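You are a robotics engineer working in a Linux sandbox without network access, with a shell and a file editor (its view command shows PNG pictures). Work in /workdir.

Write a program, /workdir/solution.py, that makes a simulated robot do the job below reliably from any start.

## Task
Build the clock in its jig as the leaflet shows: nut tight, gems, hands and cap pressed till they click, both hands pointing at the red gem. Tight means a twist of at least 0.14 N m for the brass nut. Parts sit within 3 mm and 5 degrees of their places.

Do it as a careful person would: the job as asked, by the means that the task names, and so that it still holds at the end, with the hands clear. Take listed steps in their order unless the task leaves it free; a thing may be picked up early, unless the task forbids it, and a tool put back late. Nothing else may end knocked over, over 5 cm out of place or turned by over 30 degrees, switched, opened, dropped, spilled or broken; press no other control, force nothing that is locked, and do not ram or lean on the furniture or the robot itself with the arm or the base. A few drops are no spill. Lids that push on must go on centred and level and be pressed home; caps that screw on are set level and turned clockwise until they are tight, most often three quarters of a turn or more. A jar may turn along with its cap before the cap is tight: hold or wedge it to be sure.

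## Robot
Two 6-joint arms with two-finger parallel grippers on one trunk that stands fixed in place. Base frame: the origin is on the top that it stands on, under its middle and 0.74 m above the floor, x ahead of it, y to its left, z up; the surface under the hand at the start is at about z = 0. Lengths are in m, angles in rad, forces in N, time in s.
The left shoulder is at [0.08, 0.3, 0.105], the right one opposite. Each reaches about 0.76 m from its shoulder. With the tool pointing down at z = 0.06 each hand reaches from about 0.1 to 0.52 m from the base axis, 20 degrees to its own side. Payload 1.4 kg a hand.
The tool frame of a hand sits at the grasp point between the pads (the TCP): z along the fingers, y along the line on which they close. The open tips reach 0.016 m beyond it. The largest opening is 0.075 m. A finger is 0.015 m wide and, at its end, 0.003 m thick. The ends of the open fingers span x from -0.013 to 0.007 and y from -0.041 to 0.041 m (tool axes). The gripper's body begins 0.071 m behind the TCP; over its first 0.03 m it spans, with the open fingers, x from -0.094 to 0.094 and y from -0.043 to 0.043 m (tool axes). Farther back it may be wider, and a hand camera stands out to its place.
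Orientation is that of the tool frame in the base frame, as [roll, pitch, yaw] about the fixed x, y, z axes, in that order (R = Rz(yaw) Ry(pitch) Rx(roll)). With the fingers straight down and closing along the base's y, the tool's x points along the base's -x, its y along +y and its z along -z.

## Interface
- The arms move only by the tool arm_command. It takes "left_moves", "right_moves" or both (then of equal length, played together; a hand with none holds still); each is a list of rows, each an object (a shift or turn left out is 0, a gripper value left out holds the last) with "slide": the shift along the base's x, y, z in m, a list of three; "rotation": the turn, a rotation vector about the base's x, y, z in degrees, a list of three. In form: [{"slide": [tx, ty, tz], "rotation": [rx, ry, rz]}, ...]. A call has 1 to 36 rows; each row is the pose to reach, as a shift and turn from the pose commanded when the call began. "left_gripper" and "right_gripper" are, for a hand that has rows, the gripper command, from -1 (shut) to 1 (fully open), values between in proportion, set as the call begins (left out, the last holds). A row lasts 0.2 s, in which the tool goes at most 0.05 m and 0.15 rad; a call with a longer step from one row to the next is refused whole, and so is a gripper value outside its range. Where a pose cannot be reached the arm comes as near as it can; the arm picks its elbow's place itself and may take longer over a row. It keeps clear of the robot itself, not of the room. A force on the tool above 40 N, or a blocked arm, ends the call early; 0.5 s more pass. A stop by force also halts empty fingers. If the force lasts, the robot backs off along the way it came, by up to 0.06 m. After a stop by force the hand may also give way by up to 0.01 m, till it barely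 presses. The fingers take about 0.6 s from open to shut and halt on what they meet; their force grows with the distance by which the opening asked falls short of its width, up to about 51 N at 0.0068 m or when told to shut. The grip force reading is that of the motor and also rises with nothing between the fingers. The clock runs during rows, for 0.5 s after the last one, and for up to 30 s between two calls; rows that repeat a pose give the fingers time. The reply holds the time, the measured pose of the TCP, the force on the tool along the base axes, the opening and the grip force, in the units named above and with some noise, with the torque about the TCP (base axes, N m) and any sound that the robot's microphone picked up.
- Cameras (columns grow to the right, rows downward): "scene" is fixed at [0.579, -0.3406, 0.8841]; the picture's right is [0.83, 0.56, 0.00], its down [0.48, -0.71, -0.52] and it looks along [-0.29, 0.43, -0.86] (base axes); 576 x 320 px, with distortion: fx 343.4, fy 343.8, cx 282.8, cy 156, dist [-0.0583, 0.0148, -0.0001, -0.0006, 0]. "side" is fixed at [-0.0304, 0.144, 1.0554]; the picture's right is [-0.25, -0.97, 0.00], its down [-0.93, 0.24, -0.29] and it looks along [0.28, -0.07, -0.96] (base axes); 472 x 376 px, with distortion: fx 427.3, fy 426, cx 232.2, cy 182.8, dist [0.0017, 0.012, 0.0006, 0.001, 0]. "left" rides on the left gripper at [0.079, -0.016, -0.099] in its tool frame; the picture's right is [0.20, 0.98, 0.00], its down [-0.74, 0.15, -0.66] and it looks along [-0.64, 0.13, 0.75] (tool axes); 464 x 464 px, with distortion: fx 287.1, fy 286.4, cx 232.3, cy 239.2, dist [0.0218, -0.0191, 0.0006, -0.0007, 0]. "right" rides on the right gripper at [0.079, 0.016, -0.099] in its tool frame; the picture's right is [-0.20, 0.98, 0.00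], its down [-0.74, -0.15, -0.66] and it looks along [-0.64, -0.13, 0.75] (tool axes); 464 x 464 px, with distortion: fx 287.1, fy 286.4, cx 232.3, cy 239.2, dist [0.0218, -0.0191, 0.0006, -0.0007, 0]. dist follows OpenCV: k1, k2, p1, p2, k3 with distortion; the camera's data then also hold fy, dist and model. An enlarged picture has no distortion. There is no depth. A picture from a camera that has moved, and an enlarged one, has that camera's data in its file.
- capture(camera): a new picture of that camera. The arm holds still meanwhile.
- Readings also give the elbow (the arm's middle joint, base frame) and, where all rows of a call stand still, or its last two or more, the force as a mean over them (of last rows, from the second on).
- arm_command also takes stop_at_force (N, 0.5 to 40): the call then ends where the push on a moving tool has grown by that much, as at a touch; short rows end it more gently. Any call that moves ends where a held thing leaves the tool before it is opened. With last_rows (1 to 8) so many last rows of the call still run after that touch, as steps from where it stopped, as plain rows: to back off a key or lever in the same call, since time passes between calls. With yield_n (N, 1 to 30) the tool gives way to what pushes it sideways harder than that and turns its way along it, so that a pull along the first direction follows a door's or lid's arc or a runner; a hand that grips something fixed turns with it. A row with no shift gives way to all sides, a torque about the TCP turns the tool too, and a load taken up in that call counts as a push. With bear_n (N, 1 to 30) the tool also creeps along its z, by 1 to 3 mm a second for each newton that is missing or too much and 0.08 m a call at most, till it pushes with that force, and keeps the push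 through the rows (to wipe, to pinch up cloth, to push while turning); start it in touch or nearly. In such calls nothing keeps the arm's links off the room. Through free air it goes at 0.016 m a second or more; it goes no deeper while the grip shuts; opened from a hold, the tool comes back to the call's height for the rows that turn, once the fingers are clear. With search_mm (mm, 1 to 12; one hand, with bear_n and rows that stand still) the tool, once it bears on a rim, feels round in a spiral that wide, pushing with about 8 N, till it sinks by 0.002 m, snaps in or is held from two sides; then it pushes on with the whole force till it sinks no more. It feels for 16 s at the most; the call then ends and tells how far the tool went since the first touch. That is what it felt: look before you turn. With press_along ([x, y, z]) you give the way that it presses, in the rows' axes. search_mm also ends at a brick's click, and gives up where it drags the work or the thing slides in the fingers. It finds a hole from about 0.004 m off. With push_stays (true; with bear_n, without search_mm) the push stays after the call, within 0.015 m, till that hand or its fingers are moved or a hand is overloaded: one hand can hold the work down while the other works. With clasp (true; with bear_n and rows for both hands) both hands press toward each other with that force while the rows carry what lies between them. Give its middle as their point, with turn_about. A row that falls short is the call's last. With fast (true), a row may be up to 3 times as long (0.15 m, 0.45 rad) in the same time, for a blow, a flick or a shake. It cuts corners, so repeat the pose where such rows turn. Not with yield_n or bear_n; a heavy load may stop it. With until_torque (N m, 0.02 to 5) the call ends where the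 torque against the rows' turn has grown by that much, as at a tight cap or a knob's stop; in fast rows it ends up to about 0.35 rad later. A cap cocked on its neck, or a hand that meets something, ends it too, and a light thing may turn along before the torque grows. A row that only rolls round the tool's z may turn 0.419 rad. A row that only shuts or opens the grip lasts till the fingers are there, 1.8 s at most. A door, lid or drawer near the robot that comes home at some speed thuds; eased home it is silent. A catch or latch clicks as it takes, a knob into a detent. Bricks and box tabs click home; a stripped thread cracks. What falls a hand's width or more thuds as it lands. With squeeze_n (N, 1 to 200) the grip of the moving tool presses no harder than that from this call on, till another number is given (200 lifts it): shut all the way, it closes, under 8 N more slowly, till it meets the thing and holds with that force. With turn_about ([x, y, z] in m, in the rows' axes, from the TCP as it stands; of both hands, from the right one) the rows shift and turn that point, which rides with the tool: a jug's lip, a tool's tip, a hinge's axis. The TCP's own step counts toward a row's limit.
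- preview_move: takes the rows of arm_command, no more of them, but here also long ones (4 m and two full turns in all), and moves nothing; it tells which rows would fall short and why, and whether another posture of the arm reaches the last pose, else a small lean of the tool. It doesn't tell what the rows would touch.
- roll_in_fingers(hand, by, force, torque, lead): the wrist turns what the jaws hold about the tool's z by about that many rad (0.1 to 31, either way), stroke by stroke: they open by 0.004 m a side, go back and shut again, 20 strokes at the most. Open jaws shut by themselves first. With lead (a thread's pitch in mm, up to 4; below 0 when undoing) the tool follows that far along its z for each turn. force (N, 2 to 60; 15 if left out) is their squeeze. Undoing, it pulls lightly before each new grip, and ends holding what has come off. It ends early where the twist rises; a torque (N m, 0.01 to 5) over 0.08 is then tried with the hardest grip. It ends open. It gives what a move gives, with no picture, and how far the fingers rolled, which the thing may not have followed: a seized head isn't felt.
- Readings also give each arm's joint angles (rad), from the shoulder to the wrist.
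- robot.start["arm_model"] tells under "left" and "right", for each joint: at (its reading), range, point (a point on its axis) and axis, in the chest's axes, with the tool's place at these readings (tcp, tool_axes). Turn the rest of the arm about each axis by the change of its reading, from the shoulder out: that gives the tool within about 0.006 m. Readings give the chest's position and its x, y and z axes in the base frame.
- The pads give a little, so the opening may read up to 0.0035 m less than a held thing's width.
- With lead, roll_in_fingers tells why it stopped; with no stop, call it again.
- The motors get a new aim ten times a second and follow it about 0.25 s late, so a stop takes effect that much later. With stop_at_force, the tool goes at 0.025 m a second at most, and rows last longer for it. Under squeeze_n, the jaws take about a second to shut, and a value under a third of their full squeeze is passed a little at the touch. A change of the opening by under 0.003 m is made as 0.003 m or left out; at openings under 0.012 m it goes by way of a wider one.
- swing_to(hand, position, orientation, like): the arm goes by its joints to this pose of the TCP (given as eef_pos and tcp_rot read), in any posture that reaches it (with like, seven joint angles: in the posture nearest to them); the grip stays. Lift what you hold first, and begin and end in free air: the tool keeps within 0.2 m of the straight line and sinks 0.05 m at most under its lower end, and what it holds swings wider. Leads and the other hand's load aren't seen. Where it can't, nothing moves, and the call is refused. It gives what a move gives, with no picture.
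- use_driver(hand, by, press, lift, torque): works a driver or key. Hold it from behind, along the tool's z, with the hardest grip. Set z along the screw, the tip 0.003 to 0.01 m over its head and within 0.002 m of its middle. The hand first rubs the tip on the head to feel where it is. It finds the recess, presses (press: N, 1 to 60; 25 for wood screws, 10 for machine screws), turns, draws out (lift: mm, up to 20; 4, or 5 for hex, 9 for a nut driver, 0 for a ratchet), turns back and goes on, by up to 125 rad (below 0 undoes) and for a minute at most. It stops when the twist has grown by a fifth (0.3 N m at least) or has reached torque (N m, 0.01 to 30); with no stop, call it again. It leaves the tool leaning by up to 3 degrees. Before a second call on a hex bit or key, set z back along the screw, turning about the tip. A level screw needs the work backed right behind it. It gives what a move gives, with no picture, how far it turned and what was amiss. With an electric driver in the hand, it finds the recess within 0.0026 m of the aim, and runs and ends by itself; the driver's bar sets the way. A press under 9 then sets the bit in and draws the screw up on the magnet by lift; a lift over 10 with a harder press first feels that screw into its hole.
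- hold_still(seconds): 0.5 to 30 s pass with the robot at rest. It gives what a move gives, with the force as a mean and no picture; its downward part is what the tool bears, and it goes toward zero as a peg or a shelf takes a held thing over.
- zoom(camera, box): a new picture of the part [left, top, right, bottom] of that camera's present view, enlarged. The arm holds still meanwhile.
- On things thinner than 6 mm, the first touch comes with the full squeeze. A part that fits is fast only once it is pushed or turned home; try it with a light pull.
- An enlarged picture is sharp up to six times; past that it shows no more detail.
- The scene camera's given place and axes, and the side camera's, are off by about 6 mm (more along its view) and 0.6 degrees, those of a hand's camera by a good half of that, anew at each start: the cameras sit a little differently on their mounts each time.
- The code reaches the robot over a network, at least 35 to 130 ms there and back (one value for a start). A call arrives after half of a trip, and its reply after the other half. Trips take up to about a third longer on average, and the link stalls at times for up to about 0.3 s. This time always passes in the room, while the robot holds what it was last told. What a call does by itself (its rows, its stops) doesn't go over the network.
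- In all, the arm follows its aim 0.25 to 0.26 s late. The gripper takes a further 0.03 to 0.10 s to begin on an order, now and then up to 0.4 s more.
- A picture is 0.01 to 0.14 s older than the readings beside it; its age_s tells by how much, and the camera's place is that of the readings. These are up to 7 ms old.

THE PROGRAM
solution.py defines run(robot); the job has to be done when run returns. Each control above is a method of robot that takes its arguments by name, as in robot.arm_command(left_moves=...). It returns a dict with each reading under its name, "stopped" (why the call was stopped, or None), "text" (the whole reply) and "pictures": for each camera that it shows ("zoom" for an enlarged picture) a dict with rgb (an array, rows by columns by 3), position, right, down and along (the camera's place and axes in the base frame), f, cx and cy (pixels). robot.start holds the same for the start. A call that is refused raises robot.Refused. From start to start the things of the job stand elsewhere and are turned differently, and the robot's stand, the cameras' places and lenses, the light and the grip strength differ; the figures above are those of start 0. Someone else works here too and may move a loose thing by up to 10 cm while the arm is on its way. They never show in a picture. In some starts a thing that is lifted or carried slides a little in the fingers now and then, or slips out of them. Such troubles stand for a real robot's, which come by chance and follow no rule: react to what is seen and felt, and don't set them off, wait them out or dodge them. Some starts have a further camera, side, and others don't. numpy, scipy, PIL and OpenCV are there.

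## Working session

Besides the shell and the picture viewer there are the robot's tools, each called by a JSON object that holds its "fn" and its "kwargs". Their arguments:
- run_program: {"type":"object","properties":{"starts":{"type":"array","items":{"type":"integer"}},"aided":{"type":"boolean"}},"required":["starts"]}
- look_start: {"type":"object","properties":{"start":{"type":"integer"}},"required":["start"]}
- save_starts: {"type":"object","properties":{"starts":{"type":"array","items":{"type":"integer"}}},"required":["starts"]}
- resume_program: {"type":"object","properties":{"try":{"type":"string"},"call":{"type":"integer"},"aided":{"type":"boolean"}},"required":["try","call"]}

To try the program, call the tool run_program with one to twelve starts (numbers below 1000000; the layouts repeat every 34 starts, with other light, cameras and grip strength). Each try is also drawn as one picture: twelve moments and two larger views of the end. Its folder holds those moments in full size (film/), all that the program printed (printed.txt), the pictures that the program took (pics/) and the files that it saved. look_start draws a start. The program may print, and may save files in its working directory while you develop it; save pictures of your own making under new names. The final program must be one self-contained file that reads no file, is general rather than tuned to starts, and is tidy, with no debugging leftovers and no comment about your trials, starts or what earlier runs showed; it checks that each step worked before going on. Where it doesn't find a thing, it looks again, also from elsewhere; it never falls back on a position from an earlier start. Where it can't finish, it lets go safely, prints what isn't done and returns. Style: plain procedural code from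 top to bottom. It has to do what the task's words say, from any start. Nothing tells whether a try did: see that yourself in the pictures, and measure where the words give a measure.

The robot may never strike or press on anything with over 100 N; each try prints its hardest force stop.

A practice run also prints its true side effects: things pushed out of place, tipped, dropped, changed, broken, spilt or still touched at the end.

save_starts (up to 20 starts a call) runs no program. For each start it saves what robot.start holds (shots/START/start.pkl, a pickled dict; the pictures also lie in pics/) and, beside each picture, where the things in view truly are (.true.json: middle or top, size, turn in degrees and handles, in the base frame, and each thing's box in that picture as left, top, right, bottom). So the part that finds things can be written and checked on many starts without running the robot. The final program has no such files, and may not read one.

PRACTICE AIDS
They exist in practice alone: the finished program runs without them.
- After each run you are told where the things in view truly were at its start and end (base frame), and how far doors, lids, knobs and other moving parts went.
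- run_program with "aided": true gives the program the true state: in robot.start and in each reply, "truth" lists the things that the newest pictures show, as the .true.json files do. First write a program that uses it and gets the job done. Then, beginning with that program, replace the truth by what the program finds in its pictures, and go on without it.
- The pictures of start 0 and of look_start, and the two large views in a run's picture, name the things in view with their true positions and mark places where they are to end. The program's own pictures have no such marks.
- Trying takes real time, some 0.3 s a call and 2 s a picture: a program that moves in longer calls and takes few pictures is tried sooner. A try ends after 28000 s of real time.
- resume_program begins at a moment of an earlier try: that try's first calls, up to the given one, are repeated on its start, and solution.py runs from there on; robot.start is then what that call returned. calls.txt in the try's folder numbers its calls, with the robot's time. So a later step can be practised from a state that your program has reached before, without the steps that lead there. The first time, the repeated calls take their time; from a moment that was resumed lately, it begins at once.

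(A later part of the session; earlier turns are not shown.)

```bash
cd /workdir; cat src/37_moving.py src/40_survey.py src/45_small.py
```

```text
# ---------------------------------------------------------------- moving clear of things

SHOULDER = np.eye(6)[1]
LIFTS = (0, 0.06, 0.12, 0.2, 0.3, 0.45)
lenses = {}


def corners_of(kind):
    return np.concatenate([piece.points for piece in SHAPES[kind]])


def gripper_points(gap):
    """Points on the finger ends and on the rest of the gripper, in the tool frame."""
    half = gap / 2 / MM
    ends = [(x, side * (half + y), z) for z, heel, thick in ((16, -6, 3), (9, -11.6, 4.2), (2, -17.3, 5.4), (-11.3, -28, 7.7))
            for x in np.linspace(heel, 6.5, 4) for y in (0, thick) for side in (1, -1)]
    rest = [(x, side * (half + y), z) for x, y, z in ((-53, 13, -35), (-23, 15, -35), (7, 17, -35), (7, 27, -58), (-23, 20, -58), (-53, 13, -58), (-94, 4, -62))
            for side in (1, -1)]
    rest += [(x, side * y, z) for x, y in ((-94, 25), (-70, 43), (-44, 43), (-18, 43), (8, 43), (45, 20)) for side in (1, 0, -1) for z in (-71, -86, -101)]
    rest += [(x, y, z) for x in (78, 95, 112) for y in (-33, 0, 33) for z in (-98, -115, -132)]
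    rest += [(x, y, z) for x in (-82, -63, -44, -25, -6) for y in (-40, 0, 40) for z in (-120, -140, -160, -180, -200)]
    return np.array(ends) * MM, np.array(rest) * MM


def clearance(heights, points):
    return np.min(points[..., 2] - height_at(heights, points))


def room_around(among):
    return Record(fine=height_map(among, 1.5 * MM), wide=height_map(among, 10 * MM))


def fits(room, T, gap):
    ends, rest = gripper_points(gap)
    return clearance(room.fine, placed(T, ends)) > 0.3 * MM and clearance(room.wide, placed(T, rest)) > 4 * MM


def joint_way(hand, corners, step=0.09):
    way = []
    for a, b in zip(corners, corners[1:]):
        count = int(np.ceil(np.abs(b - a).max() / step))
        way += [pose_at(hand, a + (b - a) * (i + 1) / count) for i in range(count)]
        way += way[-1:]
    return way


def travel(hand, T, held=None):
    """Goes to T by the joints, lifted at the shoulder as far as it takes to pass over everything."""
    first, last = joints_for(hand, tool(hand))[0], joints_for(hand, T)[0]
    points = np.concatenate(gripper_points(opening[hand]) + ((placed(held.inside, corners_of(held.thing.kind)),) if held else ()))
    heights = height_map([thing for thing in things if not held or thing is not held.thing], 15 * MM)
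    best = (-np.inf, None)
    for up, down in sorted(((a, b) for a in LIFTS for b in LIFTS), key=sum):
        corners = [first, first - up * SHOULDER, last - down * SHOULDER, last]
        clear = min(clearance(heights, placed(step, points)) for step in [pose_at(hand, corners[1])] + joint_way(hand, corners[1:3], 0.04))
        best = max(best, (clear, corners), key=lambda entry: entry[0])
        if clear > 15 * MM:
            break
    follow(hand, joint_way(hand, best[1]) or [T])


def settle(hand, T, aside, height):
    """Takes up what the soft joints leave undone. Every move scatters a little, so it asks less with each try."""
    for allowed in 1.1 ** np.arange(10):
        miss = difference(T, tool(hand))
        if np.linalg.norm(miss / [3 * DEG, 3 * DEG, 3 * DEG, aside, aside, height]) < allowed:
            return True
        follow(hand, [T], 0.01)
        if np.linalg.norm(reading[hand + "_contact_force"]) > 20:
            raise Trouble(f"something is in the way of the {hand} hand")
    return False


def park(hand):
    q = np.array([90 * DEG if hand == "left" else -90 * DEG, -0.45, 2.0, 1.35, 0, 0])
    if np.abs(joints_for(hand, tool(hand))[0] - q).max() > 0.2:
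        travel(hand, pose_at(hand, q))


def partner(hand):
    return HANDS[1 - HANDS.index(hand)]


def bearing_of(hand, point):
    return np.arctan2(*(point - ARM_BASE[hand])[1::-1])


def viewpoint(hand, point, room, distance=0.22, aside=0.0):
    """A tool pose from which the hand's camera sees the point clear of the fingers, or None."""
    poses = []
    for lean in np.arange(-10, 61, 10) * DEG:
        for heading in np.arange(-100, 101, 20) * DEG:
            for away in np.array([1, 0.85, 1.2, 1.4]) * distance:
                R = hand_turn(bearing_of(hand, point) + heading, lean)
                T = pose(R, point - R @ placed(mount(hand), away * unit(np.array([0, -0.4, 1]))))
                poses.append((abs(heading - aside) + 1.5 * abs(lean) + 2 * abs(away / distance - 1), T))
    for _, T in sorted(poses, key=lambda entry: entry[0]):
        if joints_for(hand, T)[1] > 0.06 and fits(room, shifted(T, -0.02 * UP), FULL_GAP):
            return T
    return None


def take(hand, box=None):
    picture = call("capture", camera=hand)["pictures"][hand] if box is None else call("zoom", camera=hand, box=box)["pictures"]["zoom"]
    read_pose[hand] = camera_pose(picture) @ inverse(mount_given[hand])
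    return view_of(hand, picture)


def close_up(hand, point, radius):
    """An enlarged picture of what lies within radius of the point."""
    lens, size = lenses[hand], lenses[hand].size
    lens.T = tool(hand) @ mount(hand)
    lens.eye = lens.T[:3, 3]
    half = int(np.clip(radius / pixel_size(lens, point), size.min() / 12, size.min() / 2))
    middle = np.clip(project(lens, point), half, size - half).astype(int)
    return take(hand, [int(edge) for edge in (*(middle - half), *(middle + half))])


# ---------------------------------------------------------------- finding the large things

# Colour by which it is first spotted, height of that colour, height of its foot, turns to try in degrees.
LARGE = {
    "dial": ("yellow", 0.034, PEDESTAL_TOP, range(0, 30, 6)),
    "base": ("oak", BASE_TOP, 0.0, range(-18, 19, 6)),
    "tray": ("pine", TRAY_TOP, 0.0, range(-90, 90, 9)),
    "board": ("pine", BOARD_TOP, 0.0, range(-45, 46, 6)),
}
ROUGH, LEVEL = [6 * DEG] * 3 + [0.03] * 3, [1 * DEG, 1 * DEG, 6 * DEG, 0.01, 0.01, 4 * MM]


def learn_colour_cast(views):
    """Takes the grey of the table as white."""
    pixels = np.concatenate([view.raw[:len(view.raw) // (3 if view.gripper else 1):3, ::3].reshape(-1, 3) for view in views])
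    pixels = pixels[pixels.max(1) > np.percentile(pixels.max(1), 30)] + 1
    grey = np.median(pixels[np.ptp(pixels, axis=1) < 0.25 * pixels.max(1)], axis=0)
    for _ in range(2):
        grey = np.median(pixels[np.ptp(np.log(pixels / grey), axis=1) < 0.1], axis=0)
    table_colour[views[0].camera] = grey.astype(np.float32)


def patches(view, colour, z, least, most, sureness=0.6):
    """The middles of the patches of this colour that show between least and most square mm if they lie at height z."""
    mask = (likeness(view.rgb, colour) > sureness) * open_pixels(view)
    _, _, stats, middles = cv2.connectedComponentsWithStats(mask)
    keep = np.nonzero(stats[1:, 4] > 3)[0] + 1
    points = on_plane(view, middles[keep], z) if len(keep) else []
    return [p for p, count in zip(points, stats[keep, 4]) if least < count * (pixel_size(view, p) / MM) ** 2 < most
            and -0.03 < p[0] < 0.6 and np.linalg.norm(p - view.eye) < (0.65 if view.gripper else 1.5)]


def share_in_sight(view, shape, T):
    return np.mean(in_sight(view, outline_of(view, shape, T, 100)[0]))


def twelve_o_clock(view, T):
    """The dial's pose with x toward its white triangle, or None where that doesn't show."""
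    turns = [T @ level((0, 0, 0), hour * np.pi / 6) for hour in range(12)]
    spots = np.array([placed(t, [[56 * MM, 0, 4 * MM]])[0] for t in turns])
    white = sample(view, project(view, spots)[None])[0].min(1) * in_sight(view, spots)
    best, second = np.argsort(-white)[:2]
    return turns[best] if white[best] > max(0.7, 1.7 * white[second]) else None


def fit_large(view, kind, starts, slack, reach):
    found = max((fit([view], SHAPES[kind], T, slack, reach) for T in starts), key=lambda f: f.quality)
    return found if found.quality > (0.4 if kind == "dial" else 0.5) and share_in_sight(view, SHAPES[kind], found.T) > 0.55 else None


def refind(view, kind, T, slack, reach):
    """Looks for the thing within reach of T."""
    if (T[:3, 3] - view.eye) @ view.T[:3, 2] < 0.05 or share_in_sight(view, SHAPES[kind], T) < 0.45:
        return None
    if reach < 10 * MM:
        return fit_large(view, kind, [T], slack, reach)
    starts = [T @ level([0, 0, z * slack[5]], a * DEG) for z in (-0.7, 0, 0.7) for a in (-7, 0, 7)]
    ranked = match(view, SHAPES[kind], starts, grid([reach, reach, 0], reach / 6), reach / 6)
    return fit_large(view, kind, [T for _, T in ranked[:3]], slack, reach / 2.5)


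def spot_large(view, kind, slack, taken):
    """Looks for the thing anywhere in the view where the map of heights is not taken."""
    colour, top, foot, turns = LARGE[kind]
    results = []
    for seed in patches(view, colour, top, 900, 50000):
        if height_at(taken, seed) == 0:
            starts = [level([*seed[:2], foot], a * DEG) for a in turns]
            score, best = match(view, SHAPES[kind], starts, grid([0.07, 0.07, 0], 0.01), 0.01, 80)[0]
            results.append(score > 0.15 and height_at(taken, best[:3, 3]) == 0 and refind(view, kind, best, slack, 0.03))
    found = max(filter(None, results), key=lambda f: f.quality, default=None)
    if found and kind == "dial":
        T = twelve_o_clock(view, found.T)
        found = None if T is None else fit_large(view, kind, [T], slack, 2 * MM)
    return found


def flat_at(T, z):
    return level([*T[:2, 3], z], yaw_of(T))


def find_large(views, kind, slack):
    """Notes the thing where most of the views show it."""
    taken = height_map(things)
    sightings = [(view, found) for view in views if (found := spot_large(view, kind, slack, taken))]
    groups = [[(view, other) for view, other in sightings if np.linalg.norm((found.T - other.T)[:2, 3]) < 2 * slack[3]
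               and abs(wrap(yaw_of(found.T) - yaw_of(other.T))) < 15 * DEG] for _, found in sightings]
    if groups:
        group = max(groups, key=lambda group: sum(found.quality ** 3 for _, found in group))
        thing = note(kind, flat_at(max(group, key=lambda entry: entry[1].quality)[1].T, LARGE[kind][2]))
        for view, found in group:
            add_fix(view, thing, found)
        calibrate()


def take_bearings(views, reaches):
    """Calibrates the arms on the large things in these views."""
    for reach in reaches:
        fixes.clear()
        for view in map(refreshed, views):
            for thing in things:
                slack = [2 * DEG] * 3 + [0.01] * 3 if reach < 10 * MM else [4 * DEG] * 3 + [0.02] * 3
                found = thing.kind in LARGE and refind(view, thing.kind, thing.T, slack, reach)
                if found:
                    add_fix(view, thing, found)
        calibrate()
    for view in views:
        refreshed(view)


# ---------------------------------------------------------------- finding the small parts

GEMS = ("red gem", "blue gem", "green gem", "pink gem", "gem")  # the last is one whose colour does not show
POINTED = ("movement", "hour hand", "minute hand")
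# Colour by which a part is first spotted, least and most square mm of it, tilts in degrees at which the part may rest.
SMALL = {
    "movement": ("label", 150, 1000, [0]),
    "rubber washer": ("rubber", 200, 700, [0]),
    "steel washer": ("steel", 100, 500, [0]),
    "hour hand": ("black", 150, 900, [0]),
    "minute hand": ("white", 150, 900, [0]),
    "cap": ("purple", 12, 200, [0, 90, 125, 180]),
    **{kind: (kind.split()[0], 12, 300, [0, 31, 90, 118, 134, 180]) for kind in GEMS[:4]},
    "nut": ("brass", 130, 700, [0]),
    "gem": ("brass", 60, 400, [90, 118, 134, 180]),
}


def waist(kind):
    """The middle of the band by which the part is gripped, in its own frame."""
    return UP * {"movement": 25, "rubber washer": 2, "steel washer": 1}.get(kind, 4) * MM


def centre(thing):
    return placed(thing.T, waist(thing.kind))


def floor_map():
    return height_map([thing for thing in things if thing.kind not in SMALL])


def waist_height(kind, rotation, floor):
    """How high the waist of the part is when it rests on the floor."""
    in_hole = kind in GEMS and rotation[2, 2] > 0.97 and floor > BOARD_TOP + MM
    return floor + rotation[2] @ waist(kind) - (0 if in_hole else np.min(corners_of(kind) @ rotation[2]))


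def by_waist(kind, rotation, point):
    return pose(rotation, point - rotation @ waist(kind))


def ways_to_rest(view, kind, point, floors):
    """The poses in which the part may lie on the line of sight to the point."""
    under = height_at(floors, point + grid([5 * MM, 5 * MM, 0], 5 * MM))
    floor = float(np.median(under) if kind in GEMS + ("cap", "movement") else under.max())
    turns = [turn(UP * yaw * DEG) @ turn([0, tilt * DEG, 0]) for tilt in SMALL[kind][3]
             for yaw in range(0, 360, 8 if kind in POINTED else 20 if tilt % 180 else 360)]
    return [by_waist(kind, R, on_plane(view, project(view, point), waist_height(kind, R, floor))[0]) for R in turns]


def overlay(view, kind, starts, reach):
    """Slides a drawing of each start over the picture. For each: the share of it that its colours fill, and the pose there."""
    middle, span = placed(starts[0], waist(kind)), np.linalg.norm(corners_of(kind) - waist(kind), axis=1).max()
    size = pixel_size(view, middle)
    zoom = size / max(span / 26, reach / 60)
    half, slide = int(1.3 * span / size * zoom) + 4, int(reach / size * zoom) + 1
    offsets = np.arange(-half - slide, half + slide + 1) / zoom
    pixels = (project(view, middle) + np.stack(np.meshgrid(offsets, offsets), -1)).astype(np.float32)
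    rgb = cv2.remap(cv2.GaussianBlur(view.rgb, (0, 0), 0.4 / min(zoom, 1)), pixels, None, cv2.INTER_LINEAR)
    counts = cv2.remap(open_pixels(view), pixels, None, cv2.INTER_NEAREST)
    colours = sorted({piece.colour for piece in SHAPES[kind]} - {None})
    likes = [likeness(rgb, colour) for colour in colours]
    glare = np.clip(rgb.min(-1) - 2, -1, 0)
    votes = [np.clip(4 * (like - min(np.median(like), 0.5)) - 1, glare, 1) * counts for like in likes]
    results = []
    for T in starts:
        drawing, anchor = np.zeros((2 * half + 1, 2 * half + 1), np.uint8), placed(T, waist(kind))
        from_above = (view.eye - anchor) @ T[:3, 2] > 0
        for piece in SHAPES[kind] if from_above else [piece for piece in SHAPES[kind][::-1] if piece.planes is not None]:
            corners = ((project(view, placed(T, piece.points)) - project(view, anchor)) * zoom * 0.97 + half) * 16
            cv2.fillConvexPoly(drawing, cv2.convexHull(corners.astype(np.int32)), (colours + [None]).index(piece.colour) + 1, cv2.LINE_8, 4)
        total = 0
        for i, vote in enumerate(votes):
            region = (drawing == i + 1).astype(np.float32)
            ring = cv2.dilate(region, np.ones((5, 5), np.uint8)) - region
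            total = total + cv2.matchTemplate(vote, region, cv2.TM_CCORR) - cv2.matchTemplate(np.maximum(vote, 0), ring, cv2.TM_CCORR)
        best = np.array(np.unravel_index(total.argmax(), total.shape)[::-1])
        results.append((total.max(), np.sum((drawing > 0) & (drawing <= len(colours))), shifted(T, view.T[:3, :2] @ (best - slide) * size / zoom)))
    area = np.mean([area for _, area, _ in results])
    return sorted(((total / area, T) for total, _, T in results), key=lambda entry: -entry[0])


def grounded(view, found, floors):
    """The found pose, slid along the line of sight onto the likeliest floor."""
    point, R = centre(found), found.T[:3, :3]
    doubt = 2 * MM + 10 * pixel_size(view, point)
    options = []
    for floor in np.unique(height_at(floors, point + grid([0.024, 0.024, 0], 3 * MM))):
        moved = on_plane(view, project(view, point), waist_height(found.kind, R, floor))[0]
        over = np.any(height_at(floors, moved + grid([3 * MM, 3 * MM, 0], 3 * MM)) == floor)
        options.append((((moved[2] - point[2]) / doubt) ** 2 + 12 * (not over) - min(floor, 0.05) / (6 * MM), moved))
    return by_waist(found.kind, R, min(options, key=lambda option: option[0])[1])


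def fit_small(view, kind, T, slack, reach, axes=np.eye(3), expected=None, size_doubt=0.025):
    """Fits the part about its waist. The score tells how well its colours fill its outline."""
    offset = pose(None, waist(kind))
    shape = [Record(colour=piece.colour, points=piece.points - waist(kind),
                    planes=None if piece.planes is None else piece.planes @ offset) for piece in SHAPES[kind]]
    found = fit([view], shape, T @ offset, slack, reach, axes, 200, None if expected is None else expected @ offset, size_doubt)
    found.T, found.kind = found.T @ inverse(offset), kind
    found.score = overlay(view, kind, [found.T], 0)[0][0]
    return found


def gem_colour(view, T):
    """The kind of the gem at T by the colour of as much of its dome as shows."""
    dome = np.concatenate([circle(r * MM, z * MM) for r, z in ((7.1, 9.6), (6.2, 11.4), (4.6, 13), (2, 13.4))])
    points = placed(T, dome[~blocked(placed(inverse(T), view.eye), dome, SHAPES["gem"], -0.05 * MM)])
    points = points[in_sight(view, points)]
    if len(points) < 4:
        return "gem"
    rgb = sample(view, project(view, points)[None])
    shares = [likeness(rgb, colour).mean() for colour in ("red", "blue", "green", "pink")]
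    return GEMS[int(np.argmax(shares + [0.25]))]


def locate(view, kind, starts, reach, floors):
    """The best fit of a resting part that lies within reach of one of these poses, or None."""
    ranked = overlay(view, kind, starts, reach)
    if ranked[0][0] < 0.12:
        return None
    sharp = pixel_size(view, starts[0][:3, 3]) < 0.35 * MM
    tilt = 4 * DEG if sharp and kind not in POINTED else 0.5 * DEG
    slack = [tilt, tilt, 10 * DEG] + [4 * MM if sharp else 1 * MM] * 3
    found = max((fit_small(view, kind, T, slack, 1.5 * MM, size_doubt=0.005) for _, T in ranked[:3 if sharp else 1]), key=lambda found: found.quality + found.score)
    found = fit_small(view, kind, grounded(view, found, floors), [0.3 * tilt, 0.3 * tilt, 10 * DEG, 8 * MM, 8 * MM, 1 * MM], 1.2 * MM)
    if kind in GEMS:
        found.kind = gem_colour(view, found.T)
    least = 0.25 if kind in GEMS[:4] + ("cap",) else 0.45
    return found if found.quality > least and found.score > 0.15 and share_in_sight(view, SHAPES[kind], found.T) > 0.7 else None


def noted_near(view, point, radius):
    """Whether a part is already noted close to the line of sight to the point."""
    ray = unit(point - view.eye)
    return any(np.linalg.norm(np.cross(placed(thing.T, piece.points.mean(0)) - view.eye, ray)) < radius
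               for thing in things if thing.kind in SMALL for piece in SHAPES[thing.kind])


def find_small(views, highest=0.02):
    """Notes the parts that the views show on floors up to this height, going by the clearest sightings first."""
    floors = floor_map()
    seeds = [(kind == "gem", pixel_size(view, seed) / unit(view.eye - seed)[2], view, kind, seed) for view in views
             for kind, (colour, least, most, _) in SMALL.items() if kind in GEMS or not all_of(kind)
             for seed in patches(view, colour, 0.016, least, most) if pixel_size(view, seed) < 1.15 * MM]
    for _, _, view, kind, seed in sorted(seeds, key=lambda entry: entry[:2]):
        if kind not in GEMS and all_of(kind) or height_at(floors, seed) > highest or noted_near(view, seed, 11 * MM):
            continue
        found = locate(view, kind, ways_to_rest(view, kind, seed, floors), 0.036 if kind in POINTED else 0.007, floors)
        if found and found.T[2, 3] < highest + 0.015 and not noted_near(view, centre(found), 9 * MM):
            note(found.kind, found.T)
```

```bash
cd /workdir; cat src/50_search.py src/60_plan.py src/70_handle.py src/75_dial.py
```

```text
# ---------------------------------------------------------------- looking round

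def look_from_above(hand, point, aside=0.0):
    T = viewpoint(hand, point, room_around(things), aside=aside)
    if T is None:
        return None
    park(partner(hand))
    travel(hand, T)
    return take(hand)


def search(kinds, near, seen=()):
    """Looks over the table, nearest to a point first, till a thing of one of these kinds is noted."""
    spots = [0.28, the("base").T[1, 3], 0] + grid([0.24, 0.44, 0], 0.04)
    spots[:, 2] = height_at(floor_map(), spots)
    spots = spots[spots[:, 2] < 0.05]
    views = list(seen)
    while not any(all_of(kind) for kind in kinds):
        for view in views:
            sight = spots - view.eye
            spots = spots[~(in_sight(view, spots, 8 * MM) & (np.linalg.norm(sight, axis=1) < 0.31) & (unit(sight) @ view.T[:3, 2] > 0.8))]
        if not len(spots):
            return False
        spots = spots[np.argsort(np.linalg.norm((spots - near)[:, :2], axis=1))]
        spot, spots = spots[0], spots[1:]
        hand = min(HANDS, key=lambda hand: abs(np.linalg.norm(spot - ARM_BASE[hand]) - 0.25))
        views = list(filter(None, [look_from_above(hand, spot)]))
        for kind in set(kinds) & set(LARGE):
            find_large(views, kind, LEVEL)
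        find_small(views)
    return True


def survey():
    """Calibrates both arms and their cameras, and notes where everything lies."""
    for hand in HANDS:
        mount_given[hand] = inverse(read_pose[hand]) @ camera_pose(robot.start["pictures"][hand])
        first = view_of(hand, robot.start["pictures"][hand])
        lenses[hand] = Record(K=first.K, dist=first.dist, size=np.array(first.rgb.shape[1::-1]))
        follow(hand, [shifted(tool(hand), [-0.03, 0, 0.15 - tool(hand)[2, 3]])], gap=FULL_GAP)
    views = []
    for hand, bearings in (("right", (-10, 30, 70)), ("left", (-70, -30, 10, 50))):
        for bearing in np.array(bearings) * DEG:
            travel(hand, pose(hand_turn(bearing, 3 * DEG), placed(level(ARM_BASE[hand], bearing), [0.21, 0, 0.175])))
            views.append(take(hand))
        own = views[-len(bearings):]
        learn_colour_cast(own)
        find_fingers([refreshed(view) for view in own])
        if hand == "right":
            park(hand)
    for kind in ("base", "tray", "dial"):
        find_large([refreshed(view) for view in views], kind, ROUGH)
    base = the("base").T[:3, 3]
    dial = the("dial").T[:3, 3] if all_of("dial") else base + [0.04, 0.27, 0.03]
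    tray = the("tray").T[:3, 3] + TRAY_TOP * UP if all_of("tray") else base + [-0.04, -0.23, 0]
    board = base + [0.12, -0.24, BOARD_TOP]
    for hand, point, aside in (("left", dial, 50), ("left", dial, -40), ("left", base + BASE_TOP * UP, 50), ("left", base + BASE_TOP * UP, -50),
                               ("left", tray, 0), ("left", board, 0), ("right", base + BASE_TOP * UP, 0), ("right", tray, -50),
                               ("right", tray, 50), ("right", board, 0), ("right", board + [-0.09, -0.13, 0], 0)):
        views += filter(None, [look_from_above(hand, point, aside * DEG)])
    take_bearings(views, (0.03, 6 * MM))
    for kind, near in (("dial", dial), ("tray", tray), ("board", board)):
        if not all_of(kind):
            find_large(views[7:], kind, LEVEL)
    take_bearings(views, (3 * MM,))
    for kind, near in (("dial", dial), ("tray", tray), ("board", board)):
        search([kind], near)
    find_small(views)
    return views


# ---------------------------------------------------------------- choosing grasps

# Width between the pads, and how high over the part's underside the finger tips end, in mm; the squeeze in N.
GRIPS = {"movement": (8, 19, 200), "rubber washer": (24, -2.5, 7), "steel washer": (22, -2.5, 20), "nut": (22, 1, 200),
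         "hour hand": (14, 1.2, 200), "minute hand": (14, 1.2, 200), "cap": (13, 1.2, 200), **dict.fromkeys(GEMS, (16, 1.7, 200))}
HOVER = 0.022


def width_of(kind):
    return GRIPS[kind][0] * MM


def open_gap(kind):
    return width_of(kind) + (14 if kind == "movement" else 9) * MM


def grasp(kind, azimuth, lean, higher):
    """A pose of the tool in the part's frame."""
    R = hand_turn(azimuth, lean)
    across, depth = 0.0, 3.5 * MM
    if abs(lean) < 38 * DEG:
        across = np.clip(8 * np.sin(lean), -3, 3) * MM
        depth = (waist(kind)[2] - GRIPS[kind][1] * MM - (6.25 * MM - abs(across)) * abs(np.sin(lean))) / np.cos(lean)
    return pose(R, waist(kind) - R @ [0.25 * MM + across, 0, 0.016 - depth + higher])


def strain(hand, T, rise, margin):
    """How awkward it is to hold T and to rise from it; infinite where the joints have less than margin left."""
    (q, low), (_, high) = joints_for(hand, T), joints_for(hand, shifted(T, rise * UP))
    room = min(low, high)
    reach = np.linalg.norm((T[:3, 3] - ARM_BASE[hand])[:2])
    return np.inf if room < margin else 2 * max(0.3 - room, 0) + 0.06 * abs(q[5]) + 0.15 * abs(q[4]) + 7 * max(reach - 0.44, 0)


def ways_to_pick(thing, room):
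    """Yields the grasps that can be reached, the easiest first."""
    kind, T = thing.kind, thing.T
    if kind not in POINTED:
        T = pose(turn(UP * np.arctan2(T[1, 2], T[0, 2])) @ turn([0, tilt_of(T), 0]), T[:3, 3])
    ways = []
    for azimuth in (-15, 0, 15, 165, 180, 195) if "hand" in kind else range(0, 360, 15):
        for lean in range(-180, 180, 5):
            R = T[:3, :3] @ hand_turn(azimuth * DEG, lean * DEG)
            if R[2, 2] < -np.cos(41 * DEG) and abs(R[2, 1]) < 0.2:
                G = T @ grasp(kind, azimuth * DEG, lean * DEG, 0)
                for hand in HANDS:
                    cost = strain(hand, G, HOVER, 0.06) + abs(lean) * DEG + 0.3 * np.arccos(-R[2, 2]) + 3 * abs(R[2, 1])
                    if np.linalg.norm((tool(hand) - G)[:3, 3]) < 0.05:
                        cost += 0.4 * np.linalg.norm(difference(tool(hand), G)[:3]) - 0.4
                    ways += [(cost + 0.4 * higher, hand, azimuth, lean, higher) for higher in (0, 1, 2, 3) if cost < np.inf]
    for cost, hand, azimuth, lean, higher in sorted(ways):
        G = T @ grasp(kind, azimuth * DEG, lean * DEG, higher * MM)
        if fits(room, G, open_gap(kind)):
            yield Record(cost=cost, hand=hand, T=G, inside=inverse(G) @ T, lean=lean * DEG, key=(hand, lean, azimuth * (kind in POINTED)))


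def way_to_set(hand, kind, inside, step, room, margin):
    """The easiest pose of the tool that puts the held part in one of the step's free seats, or None."""
    ways = []
    for seat in step.seats:
        for spin in [0] if kind in POINTED else range(0, 360, 10):
            spun = seat @ level((0, 0, 0), spin * DEG)
            T = step.host.T @ spun @ inverse(inside)
            ways.append(Record(cost=strain(hand, T, step.entry + 0.012, margin), seat=seat, spun=spun, T=T))
    for way in sorted(ways, key=lambda way: way.cost):
        if way.cost < np.inf and fits(room, shifted(way.T, 8 * MM * UP), open_gap(kind)):
            return way
    return None


def free_spots(thing):
    """Free places on the table that both arms reach, the best first."""
    spots = [0.27, 0.0, 0] + grid([0.17, 0.3, 0], 0.01)
    taken = height_map([rest for rest in things if rest is not thing], 0.07 if thing.kind in POINTED else 0.04)
    spots = spots[height_at(taken, spots) == 0]
    left, right = (np.linalg.norm(spots - ARM_BASE[hand], axis=1) for hand in HANDS)
    spots, chosen = spots[np.argsort(np.maximum(left, right - 0.04))], []
    for spot in spots:
        if len(chosen) < 6 and all(np.linalg.norm(spot - rest) > 0.04 for rest in chosen):
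            chosen.append(spot)
    return chosen


def way_to_lay(hand, kind, inside, spots, room, margin):
    """A pose of the tool that lays the held part on the table, as upright as can be and handy for the left arm."""
    ways = []
    for rank, spot in enumerate(spots):
        for heading in bearing_of(hand, spot) + np.arange(-105, 106, 15) * DEG:
            for lean in np.arange(-35, 41, 5) * DEG:
                R = hand_turn(heading, lean) @ inside[:3, :3]
                cost = 2 * tilt_of(R) + 0.3 * abs(lean) + 0.04 * rank
                if kind in POINTED:
                    cost += 8 * tilt_of(R) + 0.6 * abs(wrap(yaw_of(R) - bearing_of("left", spot)))
                ways.append((cost, spot, R))
    best = None
    for cost, spot, R in sorted(ways, key=lambda way: way[0]):
        if best and cost > best.cost:
            break
        T = by_waist(kind, R, spot + UP * waist_height(kind, R, 0.0)) @ inverse(inside)
        cost += strain(hand, T, HOVER, margin)
        if cost < (best.cost if best else np.inf) and fits(room, shifted(T, (3 if "washer" in kind else 1) * MM * UP), open_gap(kind)):
            best = Record(cost=cost, T=T)
    return best


def plan(thing, step):
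    """A grasp that takes the part straight to a seat, else one that lays it handier on the table, else None."""
    room = room_around([rest for rest in things if rest is not thing])
    picks, best, endings = [], None, {}
    for pick in ways_to_pick(thing, room):
        if best and pick.cost > best.total:
            break
        picks.append(pick)
        if abs(pick.lean) < 33 * DEG and thing.kind != "gem":
            if pick.key not in endings:
                endings[pick.key] = way_to_set(pick.hand, thing.kind, pick.inside, step, room, 0.08)
            pick.total, pick.direct = pick.cost + (endings[pick.key].cost if endings[pick.key] else np.inf), True
            if pick.total < (best.total if best else np.inf):
                best = pick
    if best and best.total < 1.6:
        return best
    spots, tried = free_spots(thing), set()
    for pick in picks:
        if pick.key not in tried and len(tried) < 6:
            tried.add(pick.key)
            laying = way_to_lay(pick.hand, thing.kind, pick.inside, spots, room, 0.06)
            if laying and 1.0 + 0.5 * (pick.cost + laying.cost) < (best.total if best else np.inf):
                best = Record(**{**vars(pick), "total": 1.0 + 0.5 * (pick.cost + laying.cost), "direct": False})
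    return best


# ---------------------------------------------------------------- picking up and setting in

STILL = [np.zeros(6)]


def gap_of(hand):
    return reading[hand + "_finger_gap"]


def set_gap(hand, gap, squeeze=200):
    return command(hand, STILL * 3, gap=gap, squeeze_n=squeeze)


def rise(hand, height):
    """Goes straight up, as far as the arm can."""
    while height > 0 and joints_for(hand, shifted(tool(hand), height * UP))[1] < -0.1:
        height -= 5 * MM
    follow(hand, [shifted(tool(hand), height * UP)], 0.012)


def span_of(kind):
    """The middle of the part in its own frame, and how far it reaches from there."""
    corners = corners_of(kind)
    middle = (corners.min(0) + corners.max(0)) / 2
    return middle, np.linalg.norm(corners - middle, axis=1).max()


def inspect(hand, thing):
    """Takes a close look at a resting part. Returns whether it is there."""
    middle, span = span_of(thing.kind)
    view, floors = close_up(hand, placed(thing.T, middle), span + 0.016), floor_map()
    for kind in dict.fromkeys([thing.kind, *GEMS] if thing.kind in GEMS else [thing.kind]):
        found = locate(view, kind, ways_to_rest(view, kind, centre(thing), floors), 0.013, floors)
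        if found and found.kind != kind:
            found = locate(view, found.kind, ways_to_rest(view, found.kind, centre(found), floors), 0.004, floors)
        if found and found.quality > 0.4:
            log("inspect", found.kind, found.T, "q", found.quality, "s", found.score, "moved", (centre(found) - centre(thing)) / MM)
            thing.T, thing.kind = found.T, found.kind
            for twin in things[:]:
                if twin is not thing and twin.kind in GEMS and not twin.fixed and np.linalg.norm(centre(twin) - centre(thing)) < 0.011:
                    forget(twin)
            return True
    log("inspect failed", thing.kind, found and (found.quality, found.score))
    return False


def reach_for(hand, T, held=None):
    miss = difference(T, tool(hand))
    if np.linalg.norm(miss[3:]) > 0.015 or np.linalg.norm(miss[:3]) > 12 * DEG:
        park(partner(hand))
        travel(hand, T, held)
    settle(hand, T, 4 * MM, 4 * MM)


def pick_up(thing, step):
    """Grips and lifts the part. Returns how it is held, or None where it isn't as it was thought to be."""
    kind, pick = thing.kind, plan(thing, step)
    for _ in range(4):
        if pick is None:
            raise Trouble(f"the {kind} lies where it cannot be gripped")
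        hand = pick.hand
        log("plan", kind, thing.T, hand, pick.T, "lean", pick.lean / DEG, "direct", pick.direct, pick.total)
        if opening[hand] != open_gap(kind):
            set_gap(hand, open_gap(kind))
        reach_for(hand, shifted(pick.T, HOVER * UP))
        if not inspect(hand, thing):
            forget(thing)
            return None
        if thing.kind != kind:
            return None
        pick = plan(thing, step)
        miss = pick and difference(shifted(pick.T, HOVER * UP), tool(pick.hand))
        if pick and pick.hand == hand and np.linalg.norm(miss[3:]) < 7 * MM and np.linalg.norm(miss[:3]) < 12 * DEG:
            break
    else:
        return None
    settle(hand, shifted(pick.T, 0.012 * UP), 2 * MM, 5 * MM)
    if not settle(hand, pick.T, 1.6 * MM, 0.9 * MM):
        rise(hand, HOVER)
        return None
    inside = inverse(tool(hand)) @ thing.T
    log("at grasp", dm(difference(pick.T, tool(hand))))
    set_gap(hand, 0.0, GRIPS[kind][2])
    log("gap", gap_of(hand) / MM, reading[hand + "_grasp_force"], dm(difference(pick.T, tool(hand))))
    if not -3.8 * MM < gap_of(hand) - width_of(kind) < 1.5 * MM:
        set_gap(hand, open_gap(kind))
        rise(hand, HOVER)
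        return None
    squared = turn_onto(inside[:3, 2], inside[:3, 2] * [1, 0, 1]) @ inside[:3, :3]
    held = Record(hand=hand, thing=thing, direct=pick.direct, inside=by_waist(kind, squared, placed(inside, waist(kind)) * [1, 0, 1]))
    rise(hand, HOVER)
    return held


def check_grip(held):
    """Looks how the part sits in the fingers now. Raises Trouble where it has gone."""
    hand, kind = held.hand, held.thing.kind
    if gap_of(hand) < width_of(kind) - 4.5 * MM:
        raise Trouble(f"the {kind} slipped out of the fingers")
    middle, span = span_of(kind)
    view = close_up(hand, placed(tool(hand) @ held.inside, middle), span + 0.008)
    expected = view.tool @ by_waist(kind, held.inside[:3, :3], placed(held.inside, waist(kind)) * [1, 0, 1])
    slack = [1 * DEG, 3 * DEG, 5 * DEG if kind in POINTED else 1 * DEG, 1.5 * MM, 0.15 * MM, 2 * MM]
    found = fit_small(view, kind, expected, slack, 1.2 * MM, view.tool[:3, :3])
    if found.quality < 0.5 or np.linalg.norm(centre(found) - placed(expected, waist(kind))) > 1.5 * MM:
        starts = [by_waist(kind, turn(view.tool[:3, 1] * tip * DEG) @ expected[:3, :3], placed(expected, waist(kind)) + view.tool[:3, :3] @ [x * MM, 0, z * MM])
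                  for tip, x, z in ((0, -2.5, 0), (0, 2.5, 0), (0, 0, 2.5), (0, 0, -2.5), (-10, 0, 0), (10, 0, 0), (-22, 0, 0), (22, 0, 0))]
        starts += [T for _, T in overlay(view, kind, [expected] + starts[4:], 6 * MM)[:2]]
        others = [fit_small(view, kind, T, slack, 1.5 * MM, view.tool[:3, :3], expected) for T in starts]
        found = max([found] + others, key=lambda found: found.quality + 0.2 * found.score - 12 * np.linalg.norm(centre(found) - placed(expected, waist(kind))))
    log("in hand", kind, "q", found.quality, "s", found.score, dm(difference(inverse(view.tool) @ found.T, held.inside)), placed(inverse(view.tool) @ found.T, waist(kind)) / MM)
    if found.quality > 0.35:
        held.inside = inverse(view.tool) @ found.T
    held.thing.T = view.tool @ held.inside
    return view


def check_host(hand, host, reach):
    """Takes the place of the base or the dial anew, as this hand's camera sees it from where it is."""
    view = take(hand)
    found = fit([view], SHAPES[host.kind], host.T, [0.7 * DEG, 0.7 * DEG, 2 * DEG, 4 * MM, 4 * MM, 2 * MM], reach)
    log("host", host.kind, "q", found.quality, dm(difference(found.T, host.T)))
    if found.quality > 0.35:
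        host.T = found.T
    return view


def let_go(held, height=HOVER):
    held.thing.T = tool(held.hand) @ held.inside
    set_gap(held.hand, open_gap(held.thing.kind))
    rise(held.hand, height)


def lay_down(held):
    """Lays the part on the table."""
    hand, thing = held.hand, held.thing
    room = room_around([rest for rest in things if rest is not thing])
    way = way_to_lay(hand, thing.kind, held.inside, free_spots(thing), room, 0.02)
    if way is None:
        raise Trouble(f"there is no room to lay the {thing.kind} down")
    log("lay", way.T, way.T @ held.inside)
    reach_for(hand, shifted(way.T, HOVER * UP), held)
    check_grip(held)
    lowest = min(clearance(room.fine, placed(way.T, points)) for points in (placed(held.inside, corners_of(thing.kind)), gripper_points(width_of(thing.kind))[0]))
    settle(hand, shifted(way.T, -lowest * UP), 4 * MM, 1 * MM)
    let_go(held)
    if not inspect(hand, thing):
        forget(thing)


def line_up(held, step, way, heights):
    """Brings the part over its seat and down through these heights, looking at both before each move."""
    for i, height in enumerate(heights):
        for _ in range(3):
            check_host(held.hand, step.host, 3 * MM if i else 5 * MM)
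            check_grip(held)
            seat = step.host.T @ way.spun
            if held.thing.kind not in POINTED:
                seat = seat @ level((0, 0, 0), yaw_of(inverse(seat) @ held.thing.T))
            off = placed(inverse(seat), held.thing.T[:3, 3])
            log("off", off / MM, dm(difference(held.thing.T, seat))[:24])
            lined_up = np.hypot(*off[:2]) < 2.5 * MM
            settle(held.hand, seat @ pose(None, UP * (height if lined_up else max(height, off[2]))) @ inverse(held.inside), 0.7 * MM, 1.5 * MM)
            log("settled", placed(inverse(seat), (tool(held.hand) @ held.inside)[:3, 3]) / MM)
            if lined_up:
                break
    return seat


def height_over(seat, held):
    return placed(inverse(seat), (tool(held.hand) @ held.inside)[:3, 3])[2]


def press(hand, force, search=None):
    options = {"search_mm": search} if search else {}
    return command(hand, STILL * (4 if search else 15), bear_n=force, press_along=[0, 0, -1], **options)


# ---------------------------------------------------------------- the dial: pinched at its rim by the left hand, watched by the right

RIM_GAP, RIM_BITE, RIM_CLEAR = 0.022, 0.011, -0.014


def rim_grasp(angle, slant, pitch, bite=RIM_BITE):
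    """A pose of the tool in the dial's frame: at this angle round the rim, slanted from the radius and pitched down, camera up."""
    R = turn(UP * (angle + slant + np.pi)) @ turn([0, pitch, 0]) @ np.array([[0.0, 0, 1], [-1, 0, 0], [0, -1, 0]])
    return pose(R, turn(UP * angle) @ [DIAL_RADIUS - bite, 0, 2 * MM] - 0.014 * R[:, 2])


def ways_to_pinch(D, slant, angles, pitches, gap, heights, lift):
    """For the dial at D: the costs, angles and pitches of the grasps that can be reached, left, and lifted."""
    ways = []
    for angle in np.array(angles) * DEG:
        for pitch in np.array(pitches) * DEG:
            poses = [D @ rim_grasp(angle, slant, pitch, bite) for bite in (RIM_BITE, RIM_CLEAR)]
            room = min(joints_for("left", shifted(T, height * UP))[1] for T in poses for height in (0, lift))
            if room > 0.04 and all(clearance(heights, placed(T, gripper_points(gap)[1])) > 2 * MM for T in poses):
                ways.append((4 * max(0.22 - room, 0) + pitch, angle, pitch))
    return ways


def plan_dial(dial, seat):
    """How to pinch the dial where it lies and at its seat, so that little is left to turn."""
    heights, plans = height_map([thing for thing in things if thing is not dial], 4 * MM), []
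    for slant in np.arange(-20, 71, 10) * DEG:
        picks = ways_to_pinch(dial.T, slant, range(0, 360, 5), (16, 20, 24), RIM_GAP, heights, 0.06)
        sets = ways_to_pinch(shifted(seat, 4 * MM * UP), slant, range(60, 300, 5), (6, 8, 10, 13), 0.012, heights, 0.06)
        plans += [(pick[0] + 2 * put[0] + 0.15 * abs(slant) + 0.3 * abs(wrap(pick[1] - put[1])) + 0.3 * abs(np.sin(2 * put[1])), slant, pick[1:], put[1:])
                  for pick in picks for put in sets]
    if not plans:
        raise Trouble("the dial lies where it cannot be gripped")
    return min(plans)[1:]


def watch(thing, T, slack, reach):
    """Where the right camera shows the thing, which is about at T."""
    view = close_up("right", T[:3, 3], 0.135)
    starts = [T @ level((0, 0, 0), a * DEG) for a in (-6, -3, 0, 3, 6)]
    start = match(view, SHAPES[thing.kind], starts, grid([reach, reach, 0], reach / 4) @ view.T[:3, :3].T, reach / 4)[0][1]
    found = fit([view], SHAPES[thing.kind], start, slack, 4 * MM)
    log("watch", thing.kind, found.quality, found.T, dm(difference(found.T, T)))
    if found.quality < 0.35:
        raise Trouble(f"the {thing.kind} is not where it should be")
    return found.T
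```

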